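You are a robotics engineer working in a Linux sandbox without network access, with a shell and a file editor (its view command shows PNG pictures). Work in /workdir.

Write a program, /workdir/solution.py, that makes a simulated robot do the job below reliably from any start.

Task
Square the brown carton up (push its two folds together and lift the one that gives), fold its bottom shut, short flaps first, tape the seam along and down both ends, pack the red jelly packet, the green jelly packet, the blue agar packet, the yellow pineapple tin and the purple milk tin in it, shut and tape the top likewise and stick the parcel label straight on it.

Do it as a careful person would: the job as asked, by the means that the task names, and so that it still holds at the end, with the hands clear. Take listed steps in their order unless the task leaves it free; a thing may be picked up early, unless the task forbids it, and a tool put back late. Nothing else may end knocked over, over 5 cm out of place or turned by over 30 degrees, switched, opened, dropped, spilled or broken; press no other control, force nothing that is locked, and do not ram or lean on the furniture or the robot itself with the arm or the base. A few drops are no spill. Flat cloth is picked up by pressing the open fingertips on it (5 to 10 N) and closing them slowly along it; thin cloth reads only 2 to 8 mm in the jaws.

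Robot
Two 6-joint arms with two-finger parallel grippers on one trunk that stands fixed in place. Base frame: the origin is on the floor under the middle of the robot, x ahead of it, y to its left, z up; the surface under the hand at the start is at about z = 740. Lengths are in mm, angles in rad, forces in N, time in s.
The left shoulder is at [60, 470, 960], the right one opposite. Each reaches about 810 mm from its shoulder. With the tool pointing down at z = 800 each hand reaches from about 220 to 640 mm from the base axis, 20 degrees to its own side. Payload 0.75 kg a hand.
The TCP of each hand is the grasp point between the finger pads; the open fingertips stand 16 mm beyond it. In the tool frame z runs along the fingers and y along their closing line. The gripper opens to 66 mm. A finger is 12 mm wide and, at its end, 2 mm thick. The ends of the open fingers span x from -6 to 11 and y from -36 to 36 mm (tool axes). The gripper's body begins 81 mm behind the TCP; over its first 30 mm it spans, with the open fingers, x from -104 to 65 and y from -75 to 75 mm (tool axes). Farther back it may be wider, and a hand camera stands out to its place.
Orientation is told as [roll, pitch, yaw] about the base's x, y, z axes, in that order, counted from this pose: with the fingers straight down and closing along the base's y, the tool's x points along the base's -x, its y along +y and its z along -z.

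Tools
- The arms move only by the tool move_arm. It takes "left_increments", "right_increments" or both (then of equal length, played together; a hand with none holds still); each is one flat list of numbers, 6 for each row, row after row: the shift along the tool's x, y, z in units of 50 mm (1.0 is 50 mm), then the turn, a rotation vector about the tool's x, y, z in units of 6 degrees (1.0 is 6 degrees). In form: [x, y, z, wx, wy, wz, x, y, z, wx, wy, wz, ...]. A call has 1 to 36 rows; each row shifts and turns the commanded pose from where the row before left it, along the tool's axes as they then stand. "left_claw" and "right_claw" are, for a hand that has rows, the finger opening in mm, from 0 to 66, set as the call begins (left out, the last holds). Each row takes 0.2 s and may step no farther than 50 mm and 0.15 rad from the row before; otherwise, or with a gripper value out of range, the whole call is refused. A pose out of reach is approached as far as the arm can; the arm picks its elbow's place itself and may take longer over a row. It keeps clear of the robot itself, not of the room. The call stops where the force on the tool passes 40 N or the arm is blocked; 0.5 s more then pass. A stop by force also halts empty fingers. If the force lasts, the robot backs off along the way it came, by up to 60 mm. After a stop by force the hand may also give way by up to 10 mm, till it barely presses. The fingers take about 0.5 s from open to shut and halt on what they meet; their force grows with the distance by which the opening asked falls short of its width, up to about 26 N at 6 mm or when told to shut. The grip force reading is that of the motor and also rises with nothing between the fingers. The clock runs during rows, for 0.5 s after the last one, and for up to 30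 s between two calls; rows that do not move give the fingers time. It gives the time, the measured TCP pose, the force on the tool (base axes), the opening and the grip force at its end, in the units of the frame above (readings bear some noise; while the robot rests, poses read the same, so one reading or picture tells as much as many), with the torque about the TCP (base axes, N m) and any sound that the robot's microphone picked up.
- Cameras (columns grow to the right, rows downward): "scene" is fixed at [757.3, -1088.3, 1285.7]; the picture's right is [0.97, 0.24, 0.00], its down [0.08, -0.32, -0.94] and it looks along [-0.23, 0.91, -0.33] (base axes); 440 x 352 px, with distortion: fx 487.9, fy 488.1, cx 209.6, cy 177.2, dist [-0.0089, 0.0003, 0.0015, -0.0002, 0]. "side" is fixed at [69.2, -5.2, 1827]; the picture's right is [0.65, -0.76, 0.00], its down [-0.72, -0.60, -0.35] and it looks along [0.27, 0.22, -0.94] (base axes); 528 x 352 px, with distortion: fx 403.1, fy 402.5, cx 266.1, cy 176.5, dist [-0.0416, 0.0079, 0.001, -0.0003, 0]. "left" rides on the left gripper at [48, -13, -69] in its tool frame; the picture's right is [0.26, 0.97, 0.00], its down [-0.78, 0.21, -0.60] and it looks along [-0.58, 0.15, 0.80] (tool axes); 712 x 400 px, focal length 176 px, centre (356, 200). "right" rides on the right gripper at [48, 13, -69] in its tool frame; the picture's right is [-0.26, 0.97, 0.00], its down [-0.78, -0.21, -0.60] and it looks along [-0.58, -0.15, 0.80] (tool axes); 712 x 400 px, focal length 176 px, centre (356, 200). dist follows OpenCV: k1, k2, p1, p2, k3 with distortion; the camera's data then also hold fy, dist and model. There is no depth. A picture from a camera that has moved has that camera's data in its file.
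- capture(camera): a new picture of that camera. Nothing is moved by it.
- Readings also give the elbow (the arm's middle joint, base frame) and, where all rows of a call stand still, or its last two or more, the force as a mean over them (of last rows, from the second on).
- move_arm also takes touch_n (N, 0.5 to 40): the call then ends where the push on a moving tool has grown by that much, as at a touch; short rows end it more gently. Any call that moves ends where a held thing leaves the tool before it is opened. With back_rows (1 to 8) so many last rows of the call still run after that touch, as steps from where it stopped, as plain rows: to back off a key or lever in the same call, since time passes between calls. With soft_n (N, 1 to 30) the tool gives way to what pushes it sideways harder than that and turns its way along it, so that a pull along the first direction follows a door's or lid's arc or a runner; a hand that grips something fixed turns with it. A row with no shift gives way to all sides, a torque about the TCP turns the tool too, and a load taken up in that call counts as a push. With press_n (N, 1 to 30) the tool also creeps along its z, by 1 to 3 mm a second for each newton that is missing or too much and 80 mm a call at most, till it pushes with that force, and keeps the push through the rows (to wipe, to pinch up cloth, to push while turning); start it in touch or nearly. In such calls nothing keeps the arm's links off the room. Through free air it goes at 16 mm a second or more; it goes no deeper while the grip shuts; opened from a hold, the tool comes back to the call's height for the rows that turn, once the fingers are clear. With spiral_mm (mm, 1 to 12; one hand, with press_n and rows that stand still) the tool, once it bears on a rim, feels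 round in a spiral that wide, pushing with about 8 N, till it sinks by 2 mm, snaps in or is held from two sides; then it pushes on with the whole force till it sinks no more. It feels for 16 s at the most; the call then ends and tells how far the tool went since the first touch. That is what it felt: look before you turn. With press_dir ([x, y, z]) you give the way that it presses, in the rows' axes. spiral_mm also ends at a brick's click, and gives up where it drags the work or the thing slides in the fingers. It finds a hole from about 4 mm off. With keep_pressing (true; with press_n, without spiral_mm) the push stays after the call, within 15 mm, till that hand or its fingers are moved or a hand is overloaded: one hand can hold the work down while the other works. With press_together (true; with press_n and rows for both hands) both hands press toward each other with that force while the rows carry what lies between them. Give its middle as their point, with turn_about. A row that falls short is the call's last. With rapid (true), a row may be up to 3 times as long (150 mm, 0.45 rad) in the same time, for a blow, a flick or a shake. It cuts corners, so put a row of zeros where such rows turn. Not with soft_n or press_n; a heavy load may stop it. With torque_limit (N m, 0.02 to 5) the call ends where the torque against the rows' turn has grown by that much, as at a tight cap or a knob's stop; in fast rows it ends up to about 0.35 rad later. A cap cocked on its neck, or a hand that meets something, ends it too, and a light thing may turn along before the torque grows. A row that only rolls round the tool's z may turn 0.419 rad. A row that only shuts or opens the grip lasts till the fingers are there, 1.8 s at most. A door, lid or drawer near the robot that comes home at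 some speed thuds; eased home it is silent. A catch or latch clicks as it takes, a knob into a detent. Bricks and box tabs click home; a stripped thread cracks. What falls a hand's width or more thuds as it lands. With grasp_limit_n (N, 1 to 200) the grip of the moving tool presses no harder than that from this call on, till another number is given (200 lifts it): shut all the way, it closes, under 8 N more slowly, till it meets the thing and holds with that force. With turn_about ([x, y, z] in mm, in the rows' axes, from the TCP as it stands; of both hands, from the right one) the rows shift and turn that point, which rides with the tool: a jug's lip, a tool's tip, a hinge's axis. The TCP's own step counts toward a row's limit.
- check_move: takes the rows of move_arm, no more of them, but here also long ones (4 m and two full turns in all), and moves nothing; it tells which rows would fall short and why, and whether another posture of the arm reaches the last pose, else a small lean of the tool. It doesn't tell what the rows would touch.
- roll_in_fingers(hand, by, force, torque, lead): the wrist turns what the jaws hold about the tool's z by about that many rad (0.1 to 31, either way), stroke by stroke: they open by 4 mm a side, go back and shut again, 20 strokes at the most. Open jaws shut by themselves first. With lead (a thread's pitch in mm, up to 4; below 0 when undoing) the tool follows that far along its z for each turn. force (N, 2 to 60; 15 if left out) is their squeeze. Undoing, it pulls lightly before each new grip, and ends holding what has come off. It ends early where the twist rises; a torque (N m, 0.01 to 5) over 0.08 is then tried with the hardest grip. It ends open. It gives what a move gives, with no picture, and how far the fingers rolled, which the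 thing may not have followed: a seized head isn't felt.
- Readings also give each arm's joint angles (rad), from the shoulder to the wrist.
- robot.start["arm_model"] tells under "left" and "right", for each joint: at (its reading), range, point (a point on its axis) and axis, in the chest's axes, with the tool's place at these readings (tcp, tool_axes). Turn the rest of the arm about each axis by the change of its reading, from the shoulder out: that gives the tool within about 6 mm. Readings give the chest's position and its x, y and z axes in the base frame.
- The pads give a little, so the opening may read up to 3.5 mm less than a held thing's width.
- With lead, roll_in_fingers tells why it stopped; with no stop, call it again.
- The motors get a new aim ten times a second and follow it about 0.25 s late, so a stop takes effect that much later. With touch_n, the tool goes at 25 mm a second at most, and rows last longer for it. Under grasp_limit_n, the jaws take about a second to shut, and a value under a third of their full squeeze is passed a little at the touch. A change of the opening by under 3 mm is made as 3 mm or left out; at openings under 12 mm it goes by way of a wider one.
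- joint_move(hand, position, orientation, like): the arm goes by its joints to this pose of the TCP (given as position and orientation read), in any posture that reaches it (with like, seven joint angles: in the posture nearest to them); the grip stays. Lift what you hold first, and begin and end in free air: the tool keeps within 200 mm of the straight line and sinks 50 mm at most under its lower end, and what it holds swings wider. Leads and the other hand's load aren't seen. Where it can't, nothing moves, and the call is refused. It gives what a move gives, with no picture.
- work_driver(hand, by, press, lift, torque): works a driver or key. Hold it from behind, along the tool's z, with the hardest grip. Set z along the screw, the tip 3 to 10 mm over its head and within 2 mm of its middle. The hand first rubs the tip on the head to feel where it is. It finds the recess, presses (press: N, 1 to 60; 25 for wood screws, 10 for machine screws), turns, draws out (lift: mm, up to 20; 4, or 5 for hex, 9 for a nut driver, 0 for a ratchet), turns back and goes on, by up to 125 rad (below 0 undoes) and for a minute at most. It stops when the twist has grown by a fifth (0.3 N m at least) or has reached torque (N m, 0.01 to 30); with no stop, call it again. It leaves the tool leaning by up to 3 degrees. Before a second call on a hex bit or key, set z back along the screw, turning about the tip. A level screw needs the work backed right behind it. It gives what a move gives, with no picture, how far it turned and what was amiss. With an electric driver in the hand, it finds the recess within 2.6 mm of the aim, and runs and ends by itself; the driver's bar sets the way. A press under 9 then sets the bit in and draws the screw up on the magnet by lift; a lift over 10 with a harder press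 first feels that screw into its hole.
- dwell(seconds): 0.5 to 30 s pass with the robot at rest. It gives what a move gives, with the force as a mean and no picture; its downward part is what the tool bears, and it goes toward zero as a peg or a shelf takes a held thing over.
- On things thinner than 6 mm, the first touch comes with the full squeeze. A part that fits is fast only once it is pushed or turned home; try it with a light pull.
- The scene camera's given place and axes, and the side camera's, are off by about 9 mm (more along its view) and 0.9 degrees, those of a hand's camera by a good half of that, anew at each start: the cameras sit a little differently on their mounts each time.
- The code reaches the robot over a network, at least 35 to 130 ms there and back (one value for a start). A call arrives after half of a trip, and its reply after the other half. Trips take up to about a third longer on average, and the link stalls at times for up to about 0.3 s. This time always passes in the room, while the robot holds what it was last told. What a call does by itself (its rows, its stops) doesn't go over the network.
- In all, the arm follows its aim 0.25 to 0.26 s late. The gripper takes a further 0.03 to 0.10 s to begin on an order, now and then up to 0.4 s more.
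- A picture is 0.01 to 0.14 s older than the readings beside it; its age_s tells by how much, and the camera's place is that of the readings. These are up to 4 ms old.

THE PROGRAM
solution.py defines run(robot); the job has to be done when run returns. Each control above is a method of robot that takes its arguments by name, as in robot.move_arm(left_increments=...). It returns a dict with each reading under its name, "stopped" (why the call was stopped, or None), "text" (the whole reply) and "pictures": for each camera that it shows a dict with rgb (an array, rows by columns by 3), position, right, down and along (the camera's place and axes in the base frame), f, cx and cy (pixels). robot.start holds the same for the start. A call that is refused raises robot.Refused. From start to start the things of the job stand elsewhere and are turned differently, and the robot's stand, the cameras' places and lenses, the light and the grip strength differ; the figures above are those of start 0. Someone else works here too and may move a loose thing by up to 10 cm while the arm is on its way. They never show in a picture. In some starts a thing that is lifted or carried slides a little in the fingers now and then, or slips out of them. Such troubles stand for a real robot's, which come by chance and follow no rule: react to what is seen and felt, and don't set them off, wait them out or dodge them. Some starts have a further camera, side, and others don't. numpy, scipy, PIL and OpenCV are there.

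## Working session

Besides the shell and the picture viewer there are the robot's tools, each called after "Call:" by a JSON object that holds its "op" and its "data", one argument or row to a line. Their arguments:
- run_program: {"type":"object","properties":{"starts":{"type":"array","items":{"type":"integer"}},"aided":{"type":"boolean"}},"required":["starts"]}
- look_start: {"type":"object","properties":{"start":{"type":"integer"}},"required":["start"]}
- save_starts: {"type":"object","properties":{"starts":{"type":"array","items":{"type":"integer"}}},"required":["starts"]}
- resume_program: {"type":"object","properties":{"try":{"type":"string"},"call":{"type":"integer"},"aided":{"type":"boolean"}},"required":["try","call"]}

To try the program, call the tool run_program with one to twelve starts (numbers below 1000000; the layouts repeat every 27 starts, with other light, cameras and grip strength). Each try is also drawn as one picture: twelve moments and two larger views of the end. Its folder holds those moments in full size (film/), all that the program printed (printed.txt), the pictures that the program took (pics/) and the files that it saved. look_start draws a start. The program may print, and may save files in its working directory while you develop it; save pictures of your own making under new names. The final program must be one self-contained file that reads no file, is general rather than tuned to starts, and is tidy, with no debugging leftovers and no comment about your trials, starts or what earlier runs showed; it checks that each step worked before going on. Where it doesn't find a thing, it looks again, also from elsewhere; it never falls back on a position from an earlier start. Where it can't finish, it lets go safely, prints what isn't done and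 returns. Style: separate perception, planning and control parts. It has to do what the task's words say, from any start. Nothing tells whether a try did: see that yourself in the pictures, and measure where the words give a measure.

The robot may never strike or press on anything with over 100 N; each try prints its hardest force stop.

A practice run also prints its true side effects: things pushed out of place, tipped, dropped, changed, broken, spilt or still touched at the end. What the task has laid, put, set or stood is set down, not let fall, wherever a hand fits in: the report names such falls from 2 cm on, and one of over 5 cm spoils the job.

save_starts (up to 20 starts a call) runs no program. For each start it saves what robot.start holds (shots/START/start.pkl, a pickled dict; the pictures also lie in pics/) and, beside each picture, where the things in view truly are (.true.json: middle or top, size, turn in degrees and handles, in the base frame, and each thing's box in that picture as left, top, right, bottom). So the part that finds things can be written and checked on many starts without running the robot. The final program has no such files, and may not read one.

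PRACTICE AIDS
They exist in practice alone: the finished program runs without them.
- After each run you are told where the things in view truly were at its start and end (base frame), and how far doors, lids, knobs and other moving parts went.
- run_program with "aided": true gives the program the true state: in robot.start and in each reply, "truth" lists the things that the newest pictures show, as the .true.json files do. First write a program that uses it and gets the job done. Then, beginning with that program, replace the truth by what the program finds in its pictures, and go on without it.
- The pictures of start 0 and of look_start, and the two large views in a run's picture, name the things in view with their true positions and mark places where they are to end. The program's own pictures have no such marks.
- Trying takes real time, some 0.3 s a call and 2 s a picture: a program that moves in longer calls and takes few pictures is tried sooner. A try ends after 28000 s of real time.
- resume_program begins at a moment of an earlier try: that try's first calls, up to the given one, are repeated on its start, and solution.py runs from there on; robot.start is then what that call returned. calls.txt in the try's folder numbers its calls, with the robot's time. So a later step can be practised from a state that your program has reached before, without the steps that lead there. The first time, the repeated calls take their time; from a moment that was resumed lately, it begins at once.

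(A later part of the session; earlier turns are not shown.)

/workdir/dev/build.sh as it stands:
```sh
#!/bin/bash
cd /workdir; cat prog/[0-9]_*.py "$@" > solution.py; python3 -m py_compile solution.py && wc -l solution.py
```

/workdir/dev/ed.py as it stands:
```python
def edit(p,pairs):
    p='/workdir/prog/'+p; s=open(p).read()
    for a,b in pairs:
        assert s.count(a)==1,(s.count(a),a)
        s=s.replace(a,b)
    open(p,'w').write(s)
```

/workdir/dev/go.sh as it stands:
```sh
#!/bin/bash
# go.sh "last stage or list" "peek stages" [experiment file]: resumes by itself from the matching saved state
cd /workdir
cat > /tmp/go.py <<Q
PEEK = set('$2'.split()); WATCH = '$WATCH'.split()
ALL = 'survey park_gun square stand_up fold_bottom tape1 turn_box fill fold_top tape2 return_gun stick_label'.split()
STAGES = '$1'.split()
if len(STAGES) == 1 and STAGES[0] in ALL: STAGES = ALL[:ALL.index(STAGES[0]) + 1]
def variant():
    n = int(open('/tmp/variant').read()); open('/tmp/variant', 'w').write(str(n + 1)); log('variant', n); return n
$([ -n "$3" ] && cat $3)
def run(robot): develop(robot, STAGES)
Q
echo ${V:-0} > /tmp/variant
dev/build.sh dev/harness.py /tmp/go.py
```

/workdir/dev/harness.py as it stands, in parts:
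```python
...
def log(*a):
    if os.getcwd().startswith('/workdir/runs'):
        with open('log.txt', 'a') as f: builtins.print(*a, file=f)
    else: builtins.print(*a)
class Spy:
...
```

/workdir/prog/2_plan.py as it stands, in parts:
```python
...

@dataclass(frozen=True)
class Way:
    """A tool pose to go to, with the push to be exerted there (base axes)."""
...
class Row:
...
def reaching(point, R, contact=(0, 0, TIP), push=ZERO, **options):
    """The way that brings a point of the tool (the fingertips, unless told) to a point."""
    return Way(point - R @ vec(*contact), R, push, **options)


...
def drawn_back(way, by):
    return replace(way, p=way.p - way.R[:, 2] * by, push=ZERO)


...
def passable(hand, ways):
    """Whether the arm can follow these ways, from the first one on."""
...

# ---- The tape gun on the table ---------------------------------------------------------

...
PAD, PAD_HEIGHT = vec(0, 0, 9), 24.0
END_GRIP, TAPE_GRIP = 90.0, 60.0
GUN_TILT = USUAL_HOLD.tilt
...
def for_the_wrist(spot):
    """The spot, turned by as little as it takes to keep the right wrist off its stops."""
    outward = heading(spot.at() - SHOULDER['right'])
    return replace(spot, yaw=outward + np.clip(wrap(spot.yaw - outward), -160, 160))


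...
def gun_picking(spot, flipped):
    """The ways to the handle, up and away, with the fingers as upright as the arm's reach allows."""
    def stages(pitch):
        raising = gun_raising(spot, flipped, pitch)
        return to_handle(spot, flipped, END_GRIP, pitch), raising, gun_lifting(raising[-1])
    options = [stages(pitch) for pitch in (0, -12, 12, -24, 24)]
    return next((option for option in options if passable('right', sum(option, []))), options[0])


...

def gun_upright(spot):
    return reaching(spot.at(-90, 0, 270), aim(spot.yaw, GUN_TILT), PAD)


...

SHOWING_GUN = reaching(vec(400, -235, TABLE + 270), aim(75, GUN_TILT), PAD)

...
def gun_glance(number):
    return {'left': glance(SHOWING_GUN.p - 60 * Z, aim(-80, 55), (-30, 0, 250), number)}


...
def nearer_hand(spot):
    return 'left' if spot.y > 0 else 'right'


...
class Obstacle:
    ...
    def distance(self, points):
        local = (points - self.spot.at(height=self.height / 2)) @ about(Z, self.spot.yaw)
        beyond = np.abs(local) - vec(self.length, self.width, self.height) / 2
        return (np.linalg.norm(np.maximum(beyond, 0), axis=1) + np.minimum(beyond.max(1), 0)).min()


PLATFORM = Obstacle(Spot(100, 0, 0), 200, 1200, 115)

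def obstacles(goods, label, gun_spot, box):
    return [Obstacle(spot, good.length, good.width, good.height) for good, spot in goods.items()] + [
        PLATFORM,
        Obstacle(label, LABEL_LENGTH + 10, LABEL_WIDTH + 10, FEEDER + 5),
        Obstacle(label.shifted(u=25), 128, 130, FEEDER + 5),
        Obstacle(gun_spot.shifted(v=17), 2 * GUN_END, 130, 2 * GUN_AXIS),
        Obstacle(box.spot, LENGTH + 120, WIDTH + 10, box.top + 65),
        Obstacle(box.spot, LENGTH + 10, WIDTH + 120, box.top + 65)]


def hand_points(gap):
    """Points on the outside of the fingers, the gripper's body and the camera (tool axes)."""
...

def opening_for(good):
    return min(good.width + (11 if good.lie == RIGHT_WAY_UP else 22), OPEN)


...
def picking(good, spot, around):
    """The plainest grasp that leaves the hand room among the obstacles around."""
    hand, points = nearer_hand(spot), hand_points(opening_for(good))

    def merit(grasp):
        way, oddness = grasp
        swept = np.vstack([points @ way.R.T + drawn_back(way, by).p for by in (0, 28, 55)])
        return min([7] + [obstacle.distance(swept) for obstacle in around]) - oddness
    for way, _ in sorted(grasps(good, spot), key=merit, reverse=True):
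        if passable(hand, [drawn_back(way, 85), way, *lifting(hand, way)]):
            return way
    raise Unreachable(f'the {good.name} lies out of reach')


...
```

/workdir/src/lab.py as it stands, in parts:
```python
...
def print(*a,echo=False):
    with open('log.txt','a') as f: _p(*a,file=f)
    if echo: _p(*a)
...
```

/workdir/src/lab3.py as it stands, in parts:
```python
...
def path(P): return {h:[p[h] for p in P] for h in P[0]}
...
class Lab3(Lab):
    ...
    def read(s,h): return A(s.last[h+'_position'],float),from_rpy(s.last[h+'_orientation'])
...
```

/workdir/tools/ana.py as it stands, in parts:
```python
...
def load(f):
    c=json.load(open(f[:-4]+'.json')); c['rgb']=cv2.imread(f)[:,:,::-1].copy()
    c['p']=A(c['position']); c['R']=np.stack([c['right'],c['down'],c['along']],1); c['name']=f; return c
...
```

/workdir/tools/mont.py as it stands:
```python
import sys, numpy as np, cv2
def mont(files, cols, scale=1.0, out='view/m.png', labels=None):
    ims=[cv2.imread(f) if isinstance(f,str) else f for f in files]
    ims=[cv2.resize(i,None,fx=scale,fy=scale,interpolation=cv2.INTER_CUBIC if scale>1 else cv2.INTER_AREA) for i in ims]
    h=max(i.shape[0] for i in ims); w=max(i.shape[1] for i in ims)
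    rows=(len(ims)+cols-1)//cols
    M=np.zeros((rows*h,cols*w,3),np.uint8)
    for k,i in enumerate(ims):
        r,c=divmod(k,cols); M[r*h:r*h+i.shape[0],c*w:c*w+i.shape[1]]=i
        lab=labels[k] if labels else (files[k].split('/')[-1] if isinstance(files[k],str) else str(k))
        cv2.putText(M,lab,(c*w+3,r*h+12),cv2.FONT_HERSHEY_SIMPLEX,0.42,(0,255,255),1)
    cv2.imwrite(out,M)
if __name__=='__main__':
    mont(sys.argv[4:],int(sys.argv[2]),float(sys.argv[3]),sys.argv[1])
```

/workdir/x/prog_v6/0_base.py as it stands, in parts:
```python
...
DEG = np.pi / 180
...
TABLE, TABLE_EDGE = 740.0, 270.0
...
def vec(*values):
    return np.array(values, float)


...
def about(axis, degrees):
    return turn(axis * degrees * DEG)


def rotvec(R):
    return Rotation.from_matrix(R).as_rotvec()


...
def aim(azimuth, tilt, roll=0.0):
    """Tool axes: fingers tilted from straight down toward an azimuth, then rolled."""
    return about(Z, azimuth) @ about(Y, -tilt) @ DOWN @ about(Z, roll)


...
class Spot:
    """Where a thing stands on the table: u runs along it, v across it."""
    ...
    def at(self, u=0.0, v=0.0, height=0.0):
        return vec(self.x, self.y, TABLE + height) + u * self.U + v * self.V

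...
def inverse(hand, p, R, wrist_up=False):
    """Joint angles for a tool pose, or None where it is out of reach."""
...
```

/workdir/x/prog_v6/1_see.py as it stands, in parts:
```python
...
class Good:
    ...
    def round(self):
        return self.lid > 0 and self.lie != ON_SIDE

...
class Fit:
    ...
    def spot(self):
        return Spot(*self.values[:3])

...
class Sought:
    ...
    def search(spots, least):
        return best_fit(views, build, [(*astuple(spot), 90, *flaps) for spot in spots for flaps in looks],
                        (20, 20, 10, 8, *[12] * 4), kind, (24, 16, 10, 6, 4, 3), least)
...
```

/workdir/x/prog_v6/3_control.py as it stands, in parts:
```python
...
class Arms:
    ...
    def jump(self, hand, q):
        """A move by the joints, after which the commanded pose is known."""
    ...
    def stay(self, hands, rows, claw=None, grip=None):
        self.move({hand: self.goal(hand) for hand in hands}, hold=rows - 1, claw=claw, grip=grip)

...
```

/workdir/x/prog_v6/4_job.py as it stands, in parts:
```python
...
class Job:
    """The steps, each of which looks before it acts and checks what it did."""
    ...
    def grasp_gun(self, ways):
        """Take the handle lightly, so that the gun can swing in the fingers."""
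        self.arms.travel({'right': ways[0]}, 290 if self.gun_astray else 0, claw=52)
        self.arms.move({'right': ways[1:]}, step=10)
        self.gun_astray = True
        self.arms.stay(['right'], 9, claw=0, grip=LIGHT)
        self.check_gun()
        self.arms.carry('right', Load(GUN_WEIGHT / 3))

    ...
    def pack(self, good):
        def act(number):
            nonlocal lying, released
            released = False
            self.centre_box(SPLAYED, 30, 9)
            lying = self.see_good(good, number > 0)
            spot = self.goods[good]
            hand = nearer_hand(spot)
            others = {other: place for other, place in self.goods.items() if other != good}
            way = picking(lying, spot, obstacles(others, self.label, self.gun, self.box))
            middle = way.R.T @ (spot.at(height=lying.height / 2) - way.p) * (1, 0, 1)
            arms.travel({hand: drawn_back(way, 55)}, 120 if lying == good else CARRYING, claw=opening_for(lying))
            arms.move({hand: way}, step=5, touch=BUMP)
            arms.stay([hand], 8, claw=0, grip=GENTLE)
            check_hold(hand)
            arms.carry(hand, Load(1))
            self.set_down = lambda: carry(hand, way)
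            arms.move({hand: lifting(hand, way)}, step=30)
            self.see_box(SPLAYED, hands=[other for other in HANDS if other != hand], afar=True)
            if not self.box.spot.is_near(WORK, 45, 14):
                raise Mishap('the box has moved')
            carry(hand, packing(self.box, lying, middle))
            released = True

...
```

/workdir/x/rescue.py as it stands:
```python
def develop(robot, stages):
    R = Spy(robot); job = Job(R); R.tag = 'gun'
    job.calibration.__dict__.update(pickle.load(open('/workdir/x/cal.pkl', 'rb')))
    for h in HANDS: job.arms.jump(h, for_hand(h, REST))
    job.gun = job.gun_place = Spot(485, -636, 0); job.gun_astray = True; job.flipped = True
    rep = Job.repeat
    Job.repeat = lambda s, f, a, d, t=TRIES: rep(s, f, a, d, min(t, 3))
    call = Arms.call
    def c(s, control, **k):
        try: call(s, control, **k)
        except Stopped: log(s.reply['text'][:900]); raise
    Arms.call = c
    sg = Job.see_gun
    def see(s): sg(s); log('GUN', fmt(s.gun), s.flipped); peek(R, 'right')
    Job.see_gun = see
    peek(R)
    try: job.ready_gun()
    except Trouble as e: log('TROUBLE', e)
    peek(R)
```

```bash
cd /workdir && grep -v "fit " runs/171_start1057/log.txt | cut -c1-420 | head -50; sed -n '/^def hand_points/,/^def opening/p' prog/2_plan.py | head -3; grep -n "PLATFORM" prog/*.py
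```

```text
      T  red tape gun[308.0, -490.0, 769.0] y-41.0 t0
#4 gun r [290 -297 1058] e[1 -2 0] F[0 -1 -1] g66/0  
#6 gun r [380 -226 1044] e[0 1 -1] F[-5 -4 -3] g66/0  
#8 gun r [466 -160 1032] e[-1 1 0] F[-5 -4 -1] g66/0  
#10 gun r [567 -395 1034] e[2 -1 2] F[-4 0 0] g66/0  
#12 gun r [460 -410 1042] e[2 0 -2] F[10 2 2] g66/0  
#14 gun r [346 -427 1057] e[1 0 -1] F[7 2 2] g66/0  
GUN (292,-501,-41) False
      T  red tape gun[308.0, -490.0, 769.0] y-41.0 t0
time: 719.8
left_position: [414.0, 381.3, 1063.8]
left_orientation: [-0.014, -0.257, -0.258]
left_force: [1.0, 0.3, -0.1]
left_wrist_torque: [0.0, -0.07, 0.01]
left_finger_gap: 65.9
left_finger_force: 0.1
left_joint angles: [0.234, -0.148, 0.0, 1.749, 0.021, 1.286, -0.03]
left_elbow: [73.9, 467.1, 1266.0]
right_position: [226.7, -440.1, 821.9]
right_orientation: [0.005, -0.005, -0.756]
right_force: [2.3, 0.3, 1.6]
right_wrist_torque: [-0.04, 0.08, 0.07]
right_finger_gap: 51.9
right_finger_force: 0.1
right_joint angles: [0.18, -0.216, 0.0, 2.738, -0.002, 0.613, 0.934]
right_elbow: [54.0, -471.0, 1265.9]
right hand out of reach, approached as far as the arm can: row 14 (row 14: the arm would meet the robot's body; short by 3.0 mm and 0.0 rad)
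right joints allow a turn about the tool's z of: [0.0, -1.571]
chest position: [0.2, 0.1, 960.1]
chest axes: [[1.0, 0.0, 0.0], [0.0, 1.0, 0.0], [0.0,
#17 gun r [224 -441 822] e[0 0 4] F[2 0 2] g52/0  STOP right hand out of reach, approached as far as the arm can
   LETGO Stopped('right hand out of reach, approached as far as the arm can')
#18 gun l [421 377 1065] e[0 0 1] F[2 0 -1] g66/0 | r [224 -441 821] e[0 0 -1] F[0 0 3] g66/0  
#19 gun l [406 381 1112] e[0 0 0] F[0 -1 -4] g66/0  
#21 gun r [221 -443 996] e[-3 -1 -4] F[0 0 -4] g66/0  
#23 gun r [288 -297 1060] e[-2 -1 1] F[-4 -3 -4] g66/0  
#25 gun r [378 -227 1043] e[-2 0 -1] F[-6 -5 -3] g66/0  
#27 gun r [467 -159 1032] e[1 2 0] F[-5 -3 -1] g66/0  
#29 gun r [570 -397 1034] e[5 -4 2] F[-2 -1 -1] g66/0  
#31 gun r [461 -412 1042] e[3 -2 -2] F[9 2 2] g66/0  
#33 gun r [346 -428 1058] e[1 -1 0] F[8 0 2] g66/0  
GUN (292,-501,-41) False
      T  red tape gun[308.0, -490.0, 769.0] y-41.0 t0
#36 gun r [226 -442 816] e[2 0 -2] F[2 1 4] g52/0  
time: 753.4
left_position: [413.8, 382.5, 1066.9]
left_orientation: [-0.014, -0.265, -0.258]
left_force: [-0.9, 0.2, 0.1]
left_wrist_torque: [0.04, 0.05, 0.0]
left_finger_gap: 65.9
def hand_points(gap):
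    """Points on the outside of the fingers, the gripper's body and the camera (tool axes)."""
    fingers = [(x * np.interp(back, (-TIP, 81), (6, 22)),
prog/2_plan.py:634:PLATFORM = Obstacle(Spot(100, 0, 0), 200, 1200, 115)
prog/2_plan.py:639:        PLATFORM,
```

```bash
cd /workdir && cat > x/body.py <<'E'
def develop(robot, stages):
    job = Job(Spy(robot)); arms = job.arms; out = []
    for y in (-150, -300, -400, -470, -560):
        for az in (-135, -90, -45, 0, 45, 90, 135):
            start = Way(vec(340, y, 900), aim(az, 0))
            q = inverse('right', start.p, start.R)
            if q is None: continue
            try: arms.jump('right', q); arms.stay(['right'], 1, claw=52)
            except Stopped as e: log('no', y, az); continue
            p0, R0 = arms.arm['right'].command
            for lean in (0, 12, 24, -12):
                R = about(Y, lean) @ start.R          # body away from the robot
                row = []
                xs = list(range(320, 150, -10)); p, Q = p0, R0
                for x in xs:
                    t = vec(x, y, 773)
                    row += [*(Q.T @ (t - p) / 50), *(rotvec(Q.T @ R) / (6 * DEG))]; p, Q = t, R
                r = robot.check_move(right_increments=[float(v) for v in row])
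                out.append((y, az, lean, r['text']))
    pickle.dump(out, open('body.pkl', 'wb'))
E
dev/go.sh survey "" x/body.py
```

```text
2730 solution.py
```

Call:
{"op": "resume_program", "data": {
  "try": "170_start1057",
  "call": 289,
  "aided": true
}}

```text
start 1057: the program ran to its end; ended at 799 s after 204 calls; force stops 0; side effects: none; picture: runs/172_start1057/film.png
truly, at the start (base frame, mm): brown carton middle [482.0, -19.0, 742.0], turned -80.0 degrees; red jelly packet middle [306.0, 181.0, 755.0], turned -79.0 degrees; brown carton inside top [443.0, -26.0, 818.0], turned -80.0 degrees; green jelly packet middle [397.0, 225.0, 755.0], turned -103.0 degrees; blue agar packet middle [428.0, 332.0, 752.0], turned -68.0 degrees; yellow pineapple tin middle [312.0, 337.0, 758.0], turned -90.0 degrees; purple milk tin middle [370.0, -501.0, 757.0], turned -76.0 degrees; parcel label middle [577.0, 295.0, 815.0], turned -110.0 degrees; brown carton front bottom flap middle [399.0, -33.0, 742.0], turned to 0.0 degrees (shut 90.0, open 0.0); brown carton left bottom flap middle [398.0, -3.0, 748.0], turned to 0.0 degrees (shut 90.0, open 0.0); brown carton back bottom flap middle [424.0, -181.0, 751.0], turned to 0.0 degrees (shut 90.0, open 0.0); brown carton left wall middle [477.0, 11.0, 748.0], turned to 2.0 degrees (shut 90.0, open 0.0); brown carton back wall middle [507.0, -167.0, 751.0], turned to 178.0 degrees (shut 90.0, open 0.0); brown carton left top flap middle [556.0, 24.0, 748.0], turned to 0.0 degrees (shut 90.0, open 0.0); brown carton front top flap middle [564.0, -5.0, 742.0], turned to 0.0 degrees (shut 90.0, open 0.0); brown carton back top flap middle [590.0, -153.0, 751.0], turned to 0.0 degrees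 (shut 90.0, open 0.0)
truly, at the end (base frame, mm): brown carton middle [451.0, 66.0, 787.0], turned -51.0 degrees; brown carton inside top [392.0, 17.0, 748.0], turned -51.0 degrees; green jelly packet middle [405.0, -56.0, 762.0], turned -53.0 degrees; blue agar packet middle [330.0, 44.0, 759.0], turned -51.0 degrees; purple milk tin middle [403.0, 33.0, 762.0], turned -65.0 degrees; parcel label middle [577.0, 295.0, 815.0], turned -110.0 degrees; red tape gun middle [308.0, -490.0, 769.0], turned -41.0 degrees; label feeder middle [602.0, 286.0, 777.0], turned -110.0 degrees; brown carton front top flap middle [427.0, 46.0, 856.0], turned to 52.9 degrees (shut 90.0, open 0.0); brown carton left top flap middle [351.0, 69.0, 830.0], turned to 88.8 degrees (shut 90.0, open 0.0); brown carton left wall middle [326.0, 98.0, 787.0], turned to 87.4 degrees (shut 90.0, open 0.0)
truly, parts that move: brown carton front bottom flap turns from 90 (shut) to 0 (open) degrees: 0 at the start, 0 to 0 on the way, 0 at the end; brown carton left bottom flap turns from 90 (shut) to 0 (open) degrees: 0 at the start, 0 to 89.8 on the way, 89.8 at the end; brown carton back bottom flap turns from 90 (shut) to 0 (open) degrees: 0 at the start, 0 to 90.1 on the way, 90.1 at the end; brown carton left wall turns from 90 (shut) to 0 (open) degrees: 2 at the start, 2 to 87.4 on the way, 87.4 at the end; brown carton back wall turns from 90 (shut) to 0 (open) degrees: 178 at the start, 92.6 to 178 on the way, 92.6 at the end; brown carton left top flap turns from 90 (shut) to 0 (open) degrees: 0 at the start, 0 to 88.8 on the way, 88.8 at the end; brown carton front top flap turns from 90 (shut) to 0 (open) degrees: 0 at the start, 0 to 52.9 on the way, 52.9 at the end; brown carton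 back top flap turns from 90 (shut) to 0 (open) degrees: 0 at the start, 0 to 51.8 on the way, 51.8 at the end
```

```bash
cd /workdir && cat runs/172_start1057/log.txt | grep -v "^#" | head; cat > /tmp/b.py <<'E'
exec(open('/workdir/dev/lib.py').read())
import re
out=pickle.load(open('/workdir/runs/172_start1057/body.pkl','rb'))
print(out[0][3][:500])
T={}
pts=hand_points(52)
for y,az,lean,t in out:
    m=re.search(r'rows? (\d+)',t)
    x=330-10*int(m.group(1)) if m and ('short' in t or 'reach' in t) else 0
    R=about(Y,lean)@aim(az,0)
    d=PLATFORM.distance(pts@R.T+vec(x,y,773))
    T.setdefault((y,az),[]).append(f"{lean}:{x}{'b' if 'body' in t else ' '}({d:.0f})")
for k,v in T.items(): print(k,' '.join(v))
E
python3 /tmp/b.py
```

```text
right hand would fall short: row 11, 12, 13, 14, 15, 16, 17 (row 11: the arm would meet the robot's body; short by 11.0 mm and 0.0 rad; no clear posture reaches the last pose from here)
(-150, -90) 0:220b(-35) 12:210b(-34) 24:200b(-34) -12:260b(-20)
(-150, -45) 0:230b(-25) 12:210b(-29) 24:200b(-29) -12:250b(-29)
(-150, 0) 0:200b(-20) 12:190b(-19) 24:180b(-29) -12:240b(-35)
(-150, 45) 0:230b(-25) 12:220b(-21) 24:200b(-29) -12:250b(-29)
(-150, 90) 0:220b(-35) 12:210b(-34) 24:200b(-34) -12:260b(-20)
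(-150, 135) 0:230b(-25) 12:210b(-29) 24:200b(-29) -12:250b(-22)
(-300, -135) 0:230 (-25) 12:210b(-29) 24:200b(-29) -12:320 (10)
(-300, -90) 0:220b(-35) 12:210b(-34) 24:200b(-34) -12:260b(-20)
(-300, -45) 0:230b(-25) 12:210b(-29) 24:200b(-29) -12:250b(-29)
(-300, 0) 0:200b(-20) 12:190b(-19) 24:180b(-29) -12:240b(-35)
(-300, 45) 0:230b(-25) 12:210b(-29) 24:200b(-29) -12:250b(-29)
(-300, 90) 0:220b(-35) 12:210b(-34) 24:200b(-34) -12:260b(-20)
(-300, 135) 0:230b(-25) 12:210b(-29) 24:200b(-29) -12:250b(-22)
(-400, -135) 0:250b(-9) 12:220b(-21) 24:200b(-29) -12:270 (-19)
(-400, -90) 0:230b(-27) 12:210b(-34) 24:200b(-34) -12:260b(-20)
(-400, -45) 0:230b(-25) 12:210b(-29) 24:200b(-29) -12:250b(-29)
(-400, 0) 0:200b(-20) 12:190b(-19) 24:180b(-29) -12:240b(-35)
(-400, 45) 0:230b(-25) 12:220b(-21) 24:200b(-29) -12:250b(-29)
(-400, 90) 0:230b(-27) 12:210b(-34) 24:200b(-34) -12:260b(-20)
(-400, 135) 0:230b(-25) 12:210b(-29) 24:200b(-29) -12:250b(-22)
(-470, -135) 0:240b(-17) 12:210b(-29) 24:200b(-29) -12:270b(-19)
(-470, -90) 0:240b(-20) 12:220b(-25) 24:200b(-34) -12:260b(-20)
(-470, -45) 0:230b(-25) 12:210b(-29) 24:200b(-29) -12:250b(-29)
(-470, 0) 0:230b(-20) 12:210b(-8) 24:180b(-29) -12:240b(-35)
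(-470, 45) 0:230b(-25) 12:220b(-21) 24:200b(-29) -12:250b(-29)
(-470, 90) 0:240b(-20) 12:220b(-25) 24:200b(-34) -12:260b(-20)
(-470, 135) 0:240b(-17) 12:210b(-29) 24:200b(-29) -12:270b(-19)
(-560, -135) 0:230b(-25) 12:210b(-29) 24:200b(-29) -12:250b(-22)
(-560, -90) 0:220b(-35) 12:210b(-34) 24:200b(-34) -12:260b(-20)
(-560, -45) 0:230b(-20) 12:210b(-20) 24:200b(-24) -12:250b(-29)
(-560, 0) 0:210b(-20) 12:190b(-19) 24:180b(-29) -12:240b(-35)
(-560, 45) 0:230b(-25) 12:220b(-21) 24:200b(-29) -12:250b(-22)
(-560, 90) 0:220b(-35) 12:210b(-34) 24:200b(-34) -12:260b(-20)
(-560, 135) 0:250b(-9) 12:220b(-16) 24:200b(-24) -12:300 (-10)
```

```bash
cd /workdir && cat dev/ends.py | head -30
```

```text
"""ends.py RUN: the last hand pictures of the finished box, one per start."""
import sys,glob,cv2,numpy as np
ims=[]
for d in sorted(glob.glob(f'/workdir/runs/{int(sys.argv[1]):03d}_*')):
    f=sorted(glob.glob(d+'/pics/*_right.png'),key=lambda f:int(f.split('/')[-1].split('_')[0]))[-1]
    im=cv2.resize(cv2.imread(f)[0:190,200:500],None,fx=1.1,fy=1.1); cv2.putText(im,d.split('start')[1],(5,20),0,0.7,(0,255,0),2); ims.append(im)
while len(ims)%4: ims.append(ims[0]*0)
cv2.imwrite('/workdir/view/m.png',np.vstack([np.hstack(ims[i:i+4]) for i in range(0,len(ims),4)]))
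```

```bash
cd /workdir && python3 dev/ends.py 170 && for d in runs/170_*; do echo -n "$d: "; cat $d/printed.txt | tr '\n' ' '; echo; done
```

```text
runs/170_start1052: The box is packed, taped and labelled. 
runs/170_start1053: The box is packed, taped and labelled. 
runs/170_start1054: The box is packed, taped and labelled. 
runs/170_start1055: The box is packed, taped and labelled. 
runs/170_start1056: The box is packed, taped and labelled. 
runs/170_start1057: Could not tape the top: the tape gun cannot be turned over. Not done: tape the top; put the tape gun back; stick the label on. 
runs/170_start1058: The box is packed, taped and labelled. 
runs/170_start1059: The box is packed, taped and labelled. 
runs/170_start1060: The box is packed, taped and labelled. 
runs/170_start1061: The box is packed, taped and labelled. 
```

View /workdir/view/m.png

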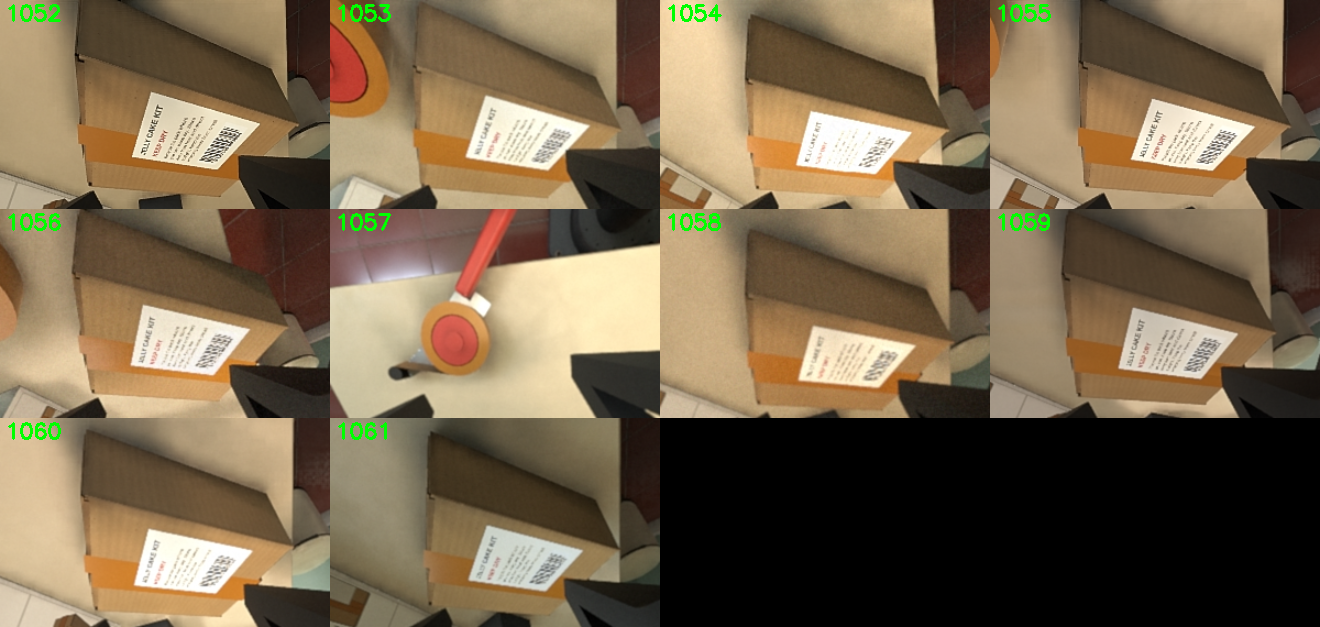

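```bash
cd /workdir && cat > /tmp/e1.py <<'E'
import sys; sys.path.insert(0,'/workdir/dev')
from ed import edit
src=open('/workdir/prog/2_plan.py').read()
a=src.index('@dataclass(frozen=True)\nclass Obstacle'); b=src.index('def obstacles(goods')
obst=src[a:b]
a2=src.index('def hand_points(gap)'); b2=src.index('def opening_for')
hp=src[a2:b2]
src=src.replace(obst,'').replace(hp,'')
shared=('# ---- Keeping clear of things -----------------------------------------------------------\n\n'+obst+hp+
'''def room_for(ways, gap, around):
    """How near the hand comes to any of the obstacles around, on these ways."""
    points = np.vstack([hand_points(gap) @ way.R.T + way.p for way in ways])
    return min((obstacle.distance(points) for obstacle in around), default=np.inf)


''')
mark='# ---- The tape gun on the table ----'
src=src.replace(mark,shared+mark,1)
open('/workdir/prog/2_plan.py','w').write(src)
edit('2_plan.py',[
('''with the fingers as upright as the arm's reach allows."""''','''with the fingers as upright as reach and the robot's body allow."""'''),
('''    options = [stages(pitch) for pitch in (0, -12, 12, -24, 24)]
    return next((option for option in options if passable('right', sum(option, []))), options[0])
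''','''
    def merit(option):
        ways = sum(option, [])
        return passable('right', ways), min(0, room_for(ways, GUN_OPENING, [PLATFORM]))
    return max((stages(pitch) for pitch in (0, -12, 12, -24, 24)), key=merit)
'''),
('END_GRIP, TAPE_GRIP = 90.0, 60.0','END_GRIP, TAPE_GRIP, GUN_OPENING = 90.0, 60.0, 52'),
('''    hand, points = nearer_hand(spot), hand_points(opening_for(good))

    def merit(grasp):
        way, oddness = grasp
        swept = np.vstack([points @ way.R.T + drawn_back(way, by).p for by in (0, 28, 55)])
        return min([7] + [obstacle.distance(swept) for obstacle in around]) - oddness
''','''    hand = nearer_hand(spot)

    def merit(grasp):
        way, oddness = grasp
        return min(7, room_for([drawn_back(way, by) for by in (0, 28, 55)], opening_for(good), around)) - oddness
'''),
('''def gun_upright(spot):
    return reaching(spot.at(-90, 0, 270)''','''def gun_upright(spot):
    """Hanging over its place, well in from the table's edge."""
    return reaching(spot.at(-15, 0, 270)'''),
('vec(400, -235, TABLE + 270)','vec(428, -262, TABLE + 270)'),
])
edit('4_job.py',[('290 if self.gun_astray else 0, claw=52)','290 if self.gun_astray else 0, claw=GUN_OPENING)')])
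E
python3 /tmp/e1.py && awk 'length>120' prog/*.py; dev/build.sh && cat > /tmp/t1.py <<'E'
exec(open('/workdir/dev/lib.py').read())
for sp,fl in ((Spot(292,-501,-41),False),(Spot(270,-400,0),False),(Spot(290,-470,0),False),(Spot(320,-470,20),False),(Spot(280,-300,150),True),(Spot(450,-300,10),False),(Spot(485,-636,0),True),(Spot(280,-500,90),True)):
    o=gun_picking(for_the_wrist(sp),fl); w=o[0][-1]
    print(sp,np.round(w.p),np.round(w.R[:,2],2),passable('right',sum(o,[])),round(room_for(sum(o,[]),52,[PLATFORM])))
for n in range(3): print(inverse('left',gun_glance(n)['left'].p,gun_glance(n)['left'].R))
E
python3 /tmp/t1.py; python3 dev/dry.py "park_gun square stand_up fold_bottom tape1 turn_box fill fold_top tape2 return_gun stick_label" 2>&1 | tail -8
```

```text
2607 solution.py
Spot(x=292, y=-501, yaw=-41) [ 227. -444.  772.] [-0.31  0.27 -0.91] True -8
Spot(x=270, y=-400, yaw=0) [ 182. -400.  773.] [-0.21  0.   -0.98] True -27
Spot(x=290, y=-470, yaw=0) [ 202. -470.  773.] [-0.21  0.   -0.98] True -8
Spot(x=320, y=-470, yaw=20) [ 239. -500.  772.] [-0.38 -0.14 -0.91] True 0
Spot(x=280, y=-300, yaw=150) [ 205. -257.  772.] [-0.35  0.2  -0.91] True -20
Spot(x=450, y=-300, yaw=10) [ 361. -316.  773.] [ 0.  0. -1.] True 92
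Spot(x=485, y=-636, yaw=0) [ 575. -636.  773.] [ 0.  0. -1.] True 260
Spot(x=280, y=-500, yaw=90) [ 280. -410.  773.] [ 0.  0. -1.] True 5
[-0.88  0.39  1.27 -0.67  0.71  0.86]
[-0.88  0.41  0.95 -0.52  0.96  0.64]
[-0.78  0.18  1.68 -0.92  0.64  1.2 ]
('fill', 'hands') 4 layout 0 line [552, 557, 39, 563, 633]
('fill', 'l reach') 9 layout 10 line [607, 602, 39, 629, 635]
('fill', 'l feeder') 0 layout 9 line [593, 39, 629, 635]
('fill', 'l platform') 10 layout 4 line [593, 39, 629, 635]
('fill', 'r reach') 13 layout 0 line [607, 602, 39, 629, 635]
('fold_top', 'hands') 14 layout 0 line [667, 39, 674]
('stick_label', 'l platform') 0 layout 0 line [703, 39, 716]
calls 318 rows 2616
```

```bash
cd /workdir && cat > /tmp/e1.py <<'E'
import sys; sys.path.insert(0,'/workdir/dev')
from ed import edit
edit('2_plan.py',[
('''def room_for(ways, gap, around):
    """How near the hand comes to any of the obstacles around, on these ways."""
    points = np.vstack([hand_points(gap) @ way.R.T + way.p for way in ways])
    return min((obstacle.distance(points) for obstacle in around), default=np.inf)
''','''def swept(ways, gap):
    """Where these points come to lie on the ways (base frame)."""
    return np.vstack([hand_points(gap) @ way.R.T + way.p for way in ways])
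'''),
('''min(0, room_for(ways, GUN_OPENING, [PLATFORM]))''','''min(PLATFORM.length, swept(ways, GUN_OPENING)[:, 0].min())'''),
('''        return min(7, room_for([drawn_back(way, by) for by in (0, 28, 55)], opening_for(good), around)) - oddness
''','''        points = swept([drawn_back(way, by) for by in (0, 28, 55)], opening_for(good))
        return min([7] + [obstacle.distance(points) for obstacle in around]) - oddness
'''),
])
E
python3 /tmp/e1.py && awk 'length>120' prog/*.py; dev/build.sh && sed -i 's/round(room_for(sum(o,\[\]),52,\[PLATFORM\]))/round(swept(sum(o,[]),52)[:,0].min())/' /tmp/t1.py && python3 /tmp/t1.py | head -8; WATCH="gun" dev/go.sh survey "" x/rescue.py
```

```text
2607 solution.py
Spot(x=292, y=-501, yaw=-41) [ 227. -444.  772.] [-0.31  0.27 -0.91] True 181
Spot(x=270, y=-400, yaw=0) [ 184. -400.  772.] [-0.41  0.   -0.91] True 149
Spot(x=290, y=-470, yaw=0) [ 204. -470.  772.] [-0.41  0.   -0.91] True 169
Spot(x=320, y=-470, yaw=20) [ 239. -500.  772.] [-0.38 -0.14 -0.91] True 196
Spot(x=280, y=-300, yaw=150) [ 205. -257.  772.] [-0.35  0.2  -0.91] True 133
Spot(x=450, y=-300, yaw=10) [ 361. -316.  773.] [ 0.  0. -1.] True 287
Spot(x=485, y=-636, yaw=0) [ 575. -636.  773.] [ 0.  0. -1.] True 348
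Spot(x=280, y=-500, yaw=90) [ 280. -410.  773.] [ 0.  0. -1.] True 183
2740 solution.py
```

Call:
{"op": "resume_program", "data": {
  "try": "170_start1057",
  "call": 289,
  "aided": true
}}

```text
start 1057: the program ran to its end; ended at 753 s after 31 calls; force stops 0; side effects: none; picture: runs/173_start1057/film.png
truly, at the start (base frame, mm): brown carton middle [482.0, -19.0, 742.0], turned -80.0 degrees; red jelly packet middle [306.0, 181.0, 755.0], turned -79.0 degrees; brown carton inside top [443.0, -26.0, 818.0], turned -80.0 degrees; green jelly packet middle [397.0, 225.0, 755.0], turned -103.0 degrees; blue agar packet middle [428.0, 332.0, 752.0], turned -68.0 degrees; yellow pineapple tin middle [312.0, 337.0, 758.0], turned -90.0 degrees; purple milk tin middle [370.0, -501.0, 757.0], turned -76.0 degrees; parcel label middle [577.0, 295.0, 815.0], turned -110.0 degrees; brown carton front bottom flap middle [399.0, -33.0, 742.0], turned to 0.0 degrees (shut 90.0, open 0.0); brown carton left bottom flap middle [398.0, -3.0, 748.0], turned to 0.0 degrees (shut 90.0, open 0.0); brown carton back bottom flap middle [424.0, -181.0, 751.0], turned to 0.0 degrees (shut 90.0, open 0.0); brown carton left wall middle [477.0, 11.0, 748.0], turned to 2.0 degrees (shut 90.0, open 0.0); brown carton back wall middle [507.0, -167.0, 751.0], turned to 178.0 degrees (shut 90.0, open 0.0); brown carton left top flap middle [556.0, 24.0, 748.0], turned to 0.0 degrees (shut 90.0, open 0.0); brown carton front top flap middle [564.0, -5.0, 742.0], turned to 0.0 degrees (shut 90.0, open 0.0); brown carton back top flap middle [590.0, -153.0, 751.0], turned to 0.0 degrees (shut 90.0, open 0.0)
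truly, at the end (base frame, mm): brown carton middle [451.0, 66.0, 787.0], turned -51.0 degrees; brown carton inside top [392.0, 17.0, 748.0], turned -51.0 degrees; green jelly packet middle [405.0, -56.0, 762.0], turned -53.0 degrees; blue agar packet middle [330.0, 44.0, 759.0], turned -51.0 degrees; purple milk tin middle [403.0, 33.0, 762.0], turned -65.0 degrees; parcel label middle [577.0, 295.0, 815.0], turned -110.0 degrees; red tape gun middle [477.0, -619.0, 767.0], turned -179.0 degrees; label feeder middle [602.0, 286.0, 777.0], turned -110.0 degrees; brown carton front top flap middle [427.0, 46.0, 856.0], turned to 52.9 degrees (shut 90.0, open 0.0); brown carton left top flap middle [351.0, 69.0, 830.0], turned to 88.8 degrees (shut 90.0, open 0.0); brown carton left wall middle [326.0, 98.0, 787.0], turned to 87.4 degrees (shut 90.0, open 0.0)
truly, parts that move: brown carton front bottom flap turns from 90 (shut) to 0 (open) degrees: 0 at the start, 0 to 90.1 on the way, 90.1 at the end; brown carton left bottom flap turns from 90 (shut) to 0 (open) degrees: 0 at the start, 0 to 89.8 on the way, 89.8 at the end; brown carton back bottom flap turns from 90 (shut) to 0 (open) degrees: 0 at the start, 0 to 90.1 on the way, 90.1 at the end; brown carton left wall turns from 90 (shut) to 0 (open) degrees: 2 at the start, 2 to 87.4 on the way, 87.4 at the end; brown carton back wall turns from 90 (shut) to 0 (open) degrees: 178 at the start, 92.6 to 178 on the way, 92.6 at the end; brown carton left top flap turns from 90 (shut) to 0 (open) degrees: 0 at the start, 0 to 88.8 on the way, 88.8 at the end; brown carton front top flap turns from 90 (shut) to 0 (open) degrees: 0 at the start, 0 to 52.9 on the way, 52.9 at the end; brown carton back top flap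 turns from 90 (shut) to 0 (open) degrees: 0 at the start, 0 to 51.8 on the way, 51.8 at the end
```

```bash
cd /workdir && dev/build.sh && cp solution.py x/final_v7.py && rm -rf x/prog_v7 && cp -r prog x/prog_v7 && tail -3 solution.py
```

```text
2607 solution.py
            print('Not done:', '; '.join(name for name, _ in steps[number:]) + '.')
            return
    print('The box is packed, taped and labelled.')
```

Call:
{"op": "run_program", "data": {
  "starts": [1062,1063,1064,1065,1066,1067,1068,1069,1070,1071,1072,1073]
}}

```text
start 1062: the program ran to its end; ended at 916 s after 395 calls; force stops 0; side effects: none; picture: runs/174_start1062/film.png
truly, at the start (base frame, mm): brown carton middle [444.0, 38.0, 742.0], turned -95.0 degrees; red jelly packet middle [331.0, 286.0, 755.0], turned -94.0 degrees; brown carton inside top [404.0, 41.0, 818.0], turned -95.0 degrees; green jelly packet middle [411.0, 271.0, 755.0], turned -94.0 degrees; blue agar packet middle [436.0, 370.0, 752.0], turned -93.0 degrees; yellow pineapple tin middle [321.0, 373.0, 758.0], turned -80.0 degrees; purple milk tin middle [376.0, -450.0, 757.0], turned -90.0 degrees; parcel label middle [526.0, 297.0, 815.0], turned -101.0 degrees; brown carton back bottom flap middle [348.0, -105.0, 751.0], turned to 0.0 degrees (shut 90.0, open 0.0); brown carton front bottom flap middle [360.0, 44.0, 742.0], turned to 0.0 degrees (shut 90.0, open 0.0); brown carton left bottom flap middle [367.0, 74.0, 748.0], turned to 0.0 degrees (shut 90.0, open 0.0); brown carton back wall middle [432.0, -112.0, 751.0], turned to 178.0 degrees (shut 90.0, open 0.0); brown carton right bottom flap middle [350.0, -135.0, 744.0], turned to -0.0 degrees (shut 90.0, open 0.0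); brown carton left wall middle [446.0, 68.0, 748.0], turned to 2.0 degrees (shut 90.0, open 0.0); label feeder middle [552.0, 292.0, 777.0], turned -101.0 degrees; brown carton back top flap middle [516.0, -118.0, 751.0], turned to 0.0 degrees (shut 90.0, open 0.0)
truly, at the end (base frame, mm): brown carton middle [457.0, 75.0, 787.0], turned -53.0 degrees; red jelly packet middle [465.0, 2.0, 762.0], turned -52.0 degrees; brown carton inside top [396.0, 29.0, 748.0], turned -53.0 degrees; green jelly packet middle [406.0, -48.0, 762.0], turned -60.0 degrees; blue agar packet middle [336.0, 58.0, 759.0], turned -53.0 degrees; yellow pineapple tin middle [385.0, 103.0, 765.0], turned -15.0 degrees; purple milk tin middle [413.0, 46.0, 760.0], turned -62.0 degrees; parcel label middle [376.0, 9.0, 835.0], turned -142.0 degrees; red tape gun middle [446.0, -315.0, 769.0], turned 10.0 degrees; label feeder middle [552.0, 292.0, 777.0], turned -101.0 degrees; brown carton left top flap middle [357.0, 82.0, 829.0], turned to 90.0 degrees (shut 90.0, open 0.0); brown carton left wall middle [333.0, 111.0, 787.0], turned to 87.5 degrees (shut 90.0, open 0.0); brown carton front top flap middle [426.0, 52.0, 833.0], turned to 90.3 degrees (shut 90.0, open 0.0); brown carton right top flap middle [438.0, -29.0, 829.0], turned to 90.0 degrees (shut 90.0, open 0.0); brown carton right wall middle [462.0, -59.0, 787.0], turned to 87.5 degrees (shut 90.0, open 0.0); brown carton left bottom flap middle [357.0, 82.0, 745.0], turned to 89.7 degrees (shut 90.0, open 0.0)
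truly, parts that move: brown carton back bottom flap turns from 90 (shut) to 0 (open) degrees: 0 at the start, -1.5 to 90.6 on the way, 90 at the end; brown carton front bottom flap turns from 90 (shut) to 0 (open) degrees: 0 at the start, -1.4 to 90.5 on the way, 90.1 at the end; brown carton left bottom flap turns from 90 (shut) to 0 (open) degrees: 0 at the start, -1.7 to 172 on the way, 89.7 at the end; brown carton back wall turns from 90 (shut) to 0 (open) degrees: 178 at the start, 45 to 178 on the way, 92.5 at the end; brown carton right bottom flap turns from 90 (shut) to 0 (open) degrees: -0 at the start, -1.7 to 172 on the way, 89.7 at the end; brown carton left wall turns from 90 (shut) to 0 (open) degrees: 2 at the start, 2 to 135 on the way, 87.5 at the end; brown carton back top flap turns from 90 (shut) to 0 (open) degrees: 0 at the start, -78.7 to 90.3 on the way, 90.3 at the end; brown carton right top flap turns from 90 (shut) to 0 (open) degrees: -0 at the start, -75.5 to 112.7 on the way, 90 at the end
The box is packed, taped and labelled.

start 1063: the program ran to its end; ended at 631 s after 282 calls; force stops 0; side effects: none; picture: runs/174_start1063/film.png
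truly, at the start (base frame, mm): red jelly packet middle [349.0, 211.0, 755.0], turned -87.0 degrees; brown carton inside top [479.0, -31.0, 818.0], turned -87.0 degrees; green jelly packet middle [462.0, 190.0, 755.0], turned -93.0 degrees; blue agar packet middle [470.0, 316.0, 752.0], turned -99.0 degrees; yellow pineapple tin middle [366.0, 337.0, 758.0], turned -106.0 degrees; purple milk tin middle [429.0, -482.0, 757.0], turned -90.0 degrees; parcel label middle [574.0, 285.0, 815.0], turned -112.0 degrees; brown carton back bottom flap middle [442.0, -183.0, 751.0], turned to 0.0 degrees (shut 90.0, open 0.0); brown carton front bottom flap middle [435.0, -33.0, 742.0], turned to 0.0 degrees (shut 90.0, open 0.0); brown carton left bottom flap middle [437.0, -3.0, 748.0], turned to 0.0 degrees (shut 90.0, open 0.0); brown carton right bottom flap middle [448.0, -213.0, 744.0], turned to -0.0 degrees (shut 90.0, open 0.0); brown carton back wall middle [526.0, -179.0, 751.0], turned to 178.0 degrees (shut 90.0, open 0.0); brown carton left wall middle [517.0, 1.0, 748.0], turned to 2.0 degrees (shut 90.0, open 0.0); brown carton right wall middle [528.0, -209.0, 744.0], turned to 2.0 degrees (shut 90.0, open 0.0); brown carton back top flap middle [610.0, -175.0, 751.0], turned to 0.0 degrees (shut 90.0, open 0.0); brown carton front top flap middle [602.0, -25.0, 742.0], turned to 0.0 degrees (shut 90.0, open 0.0)
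truly, at the end (base frame, mm): brown carton middle [373.0, -148.0, 752.0], turned -21.0 degrees; red jelly packet middle [425.0, -197.0, 773.0], turned -26.0 degrees; brown carton inside top [353.0, -200.0, 818.0], turned -21.0 degrees; green jelly packet middle [412.0, -41.0, 784.0], turned -116.0 degrees; blue agar packet middle [470.0, 316.0, 752.0], turned -99.0 degrees; yellow pineapple tin middle [366.0, 337.0, 758.0], turned -106.0 degrees; purple milk tin middle [430.0, -482.0, 757.0], turned -92.0 degrees; parcel label middle [574.0, 285.0, 815.0], turned -112.0 degrees; brown carton back wall middle [366.0, -183.0, 902.0], turned to 92.6 degrees (shut 90.0, open 0.0); brown carton back bottom flap middle [353.0, -216.0, 854.0], turned to 90.2 degrees (shut 90.0, open 0.0); brown carton right bottom flap middle [420.0, -226.0, 819.0], turned to 94.5 degrees (shut 90.0, open 0.0); brown carton back top flap middle [391.0, -121.0, 943.0], turned to -39.5 degrees (shut 90.0, open 0.0); brown carton right wall middle [469.0, -204.0, 827.0], turned to 87.4 degrees (shut 90.0, open 0.0); brown carton right top flap middle [517.0, -148.0, 842.0], turned to -38.5 degrees (shut 90.0, open 0.0); brown carton front bottom flap middle [354.0, -197.0, 779.0], turned to 90.4 degrees (shut 90.0, open 0.0); brown carton left bottom flap middle [292.0, -175.0, 817.0], turned to 95.8 degrees (shut 90.0, open 0.0)
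truly, parts that move: brown carton back bottom flap turns from 90 (shut) to 0 (open) degrees: 0 at the start, 0 to 90.5 on the way, 90.2 at the end; brown carton front bottom flap turns from 90 (shut) to 0 (open) degrees: 0 at the start, 0 to 90.6 on the way, 90.4 at the end; brown carton left bottom flap turns from 90 (shut) to 0 (open) degrees: 0 at the start, -1.8 to 172 on the way, 95.8 at the end; brown carton right bottom flap turns from 90 (shut) to 0 (open) degrees: -0 at the start, -2.6 to 172 on the way, 94.5 at the end; brown carton back wall turns from 90 (shut) to 0 (open) degrees: 178 at the start, 45 to 178 on the way, 92.6 at the end; brown carton left wall turns from 90 (shut) to 0 (open) degrees: 2 at the start, 2 to 135 on the way, 87.4 at the end; brown carton right wall turns from 90 (shut) to 0 (open) degrees: 2 at the start, 2 to 135 on the way, 87.4 at the end; brown carton back top flap turns from 90 (shut) to 0 (open) degrees: 0 at the start, -79.5 to 2.5 on the way, -39.5 at the end
Could not pack the goods: the box is not to be found.
Not done: pack the goods; fold the top shut; tape the top; put the tape gun back; stick the label on.

start 1064: the program ran to its end; ended at 944 s after 388 calls; force stops 0; side effects: none; picture: runs/174_start1064/film.png
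truly, at the start (base frame, mm): brown carton middle [468.0, 183.0, 742.0], turned -89.0 degrees; red jelly packet middle [332.0, 435.0, 755.0], turned -93.0 degrees; brown carton inside top [428.0, 182.0, 818.0], turned -89.0 degrees; green jelly packet middle [410.0, 397.0, 755.0], turned -83.0 degrees; blue agar packet middle [423.0, 553.0, 752.0], turned -107.0 degrees; yellow pineapple tin middle [318.0, 554.0, 758.0], turned -92.0 degrees; purple milk tin middle [383.0, -297.0, 757.0], turned -110.0 degrees; parcel label middle [529.0, 473.0, 815.0], turned -103.0 degrees; brown carton left bottom flap middle [387.0, 212.0, 748.0], turned to 0.0 degrees (shut 90.0, open 0.0); brown carton front bottom flap middle [384.0, 181.0, 742.0], turned to 0.0 degrees (shut 90.0, open 0.0); brown carton left wall middle [467.0, 213.0, 748.0], turned to 2.0 degrees (shut 90.0, open 0.0); label feeder middle [554.0, 467.0, 777.0], turned -103.0 degrees; red tape gun middle [460.0, -165.0, 769.0], turned 10.0 degrees
truly, at the end (base frame, mm): brown carton middle [455.0, 53.0, 787.0], turned -52.0 degrees; red jelly packet middle [459.0, -20.0, 762.0], turned -51.0 degrees; brown carton inside top [394.0, 6.0, 748.0], turned -52.0 degrees; green jelly packet middle [402.0, -67.0, 762.0], turned -55.0 degrees; blue agar packet middle [337.0, 33.0, 759.0], turned -53.0 degrees; yellow pineapple tin middle [386.0, 84.0, 765.0], turned -67.0 degrees; purple milk tin middle [411.0, 25.0, 760.0], turned -93.0 degrees; parcel label middle [373.0, -15.0, 835.0], turned -142.0 degrees; label feeder middle [554.0, 467.0, 777.0], turned -103.0 degrees; red tape gun middle [453.0, -181.0, 769.0], turned 10.0 degrees; brown carton right top flap middle [437.0, -52.0, 829.0], turned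 to 90.0 degrees (shut 90.0, open 0.0); brown carton left top flap middle [355.0, 59.0, 829.0], turned to 90.0 degrees (shut 90.0, open 0.0); brown carton right wall middle [461.0, -81.0, 787.0], turned to 87.4 degrees (shut 90.0, open 0.0); brown carton left wall middle [331.0, 88.0, 787.0], turned to 87.4 degrees (shut 90.0, open 0.0); brown carton front top flap middle [425.0, 30.0, 833.0], turned to 90.3 degrees (shut 90.0, open 0.0); brown carton back top flap middle [368.0, -23.0, 833.0], turned to 90.3 degrees (shut 90.0, open 0.0)
truly, parts that move: brown carton left bottom flap turns from 90 (shut) to 0 (open) degrees: 0 at the start, -1.3 to 172 on the way, 89.7 at the end; brown carton front bottom flap turns from 90 (shut) to 0 (open) degrees: 0 at the start, 0 to 90.5 on the way, 90.1 at the end; brown carton left wall turns from 90 (shut) to 0 (open) degrees: 2 at the start, 2 to 135 on the way, 87.4 at the end; brown carton left top flap turns from 90 (shut) to 0 (open) degrees: 0 at the start, -74.1 to 116.9 on the way, 90 at the end; brown carton front top flap turns from 90 (shut) to 0 (open) degrees: 0 at the start, -73.9 to 90.5 on the way, 90.3 at the end; brown carton back wall turns from 90 (shut) to 0 (open) degrees: 178 at the start, 45 to 178 on the way, 92.6 at the end; brown carton back bottom flap turns from 90 (shut) to 0 (open) degrees: 0 at the start, 0 to 90.6 on the way, 90 at the end; brown carton right bottom flap turns from 90 (shut) to 0 (open) degrees: -0 at the start, -1.3 to 172 on the way, 89.8 at the end
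The box is packed, taped and labelled.

start 1065: the program ran to its end; ended at 902 s after 370 calls; force stops 0; side effects: none; picture: runs/174_start1065/film.png
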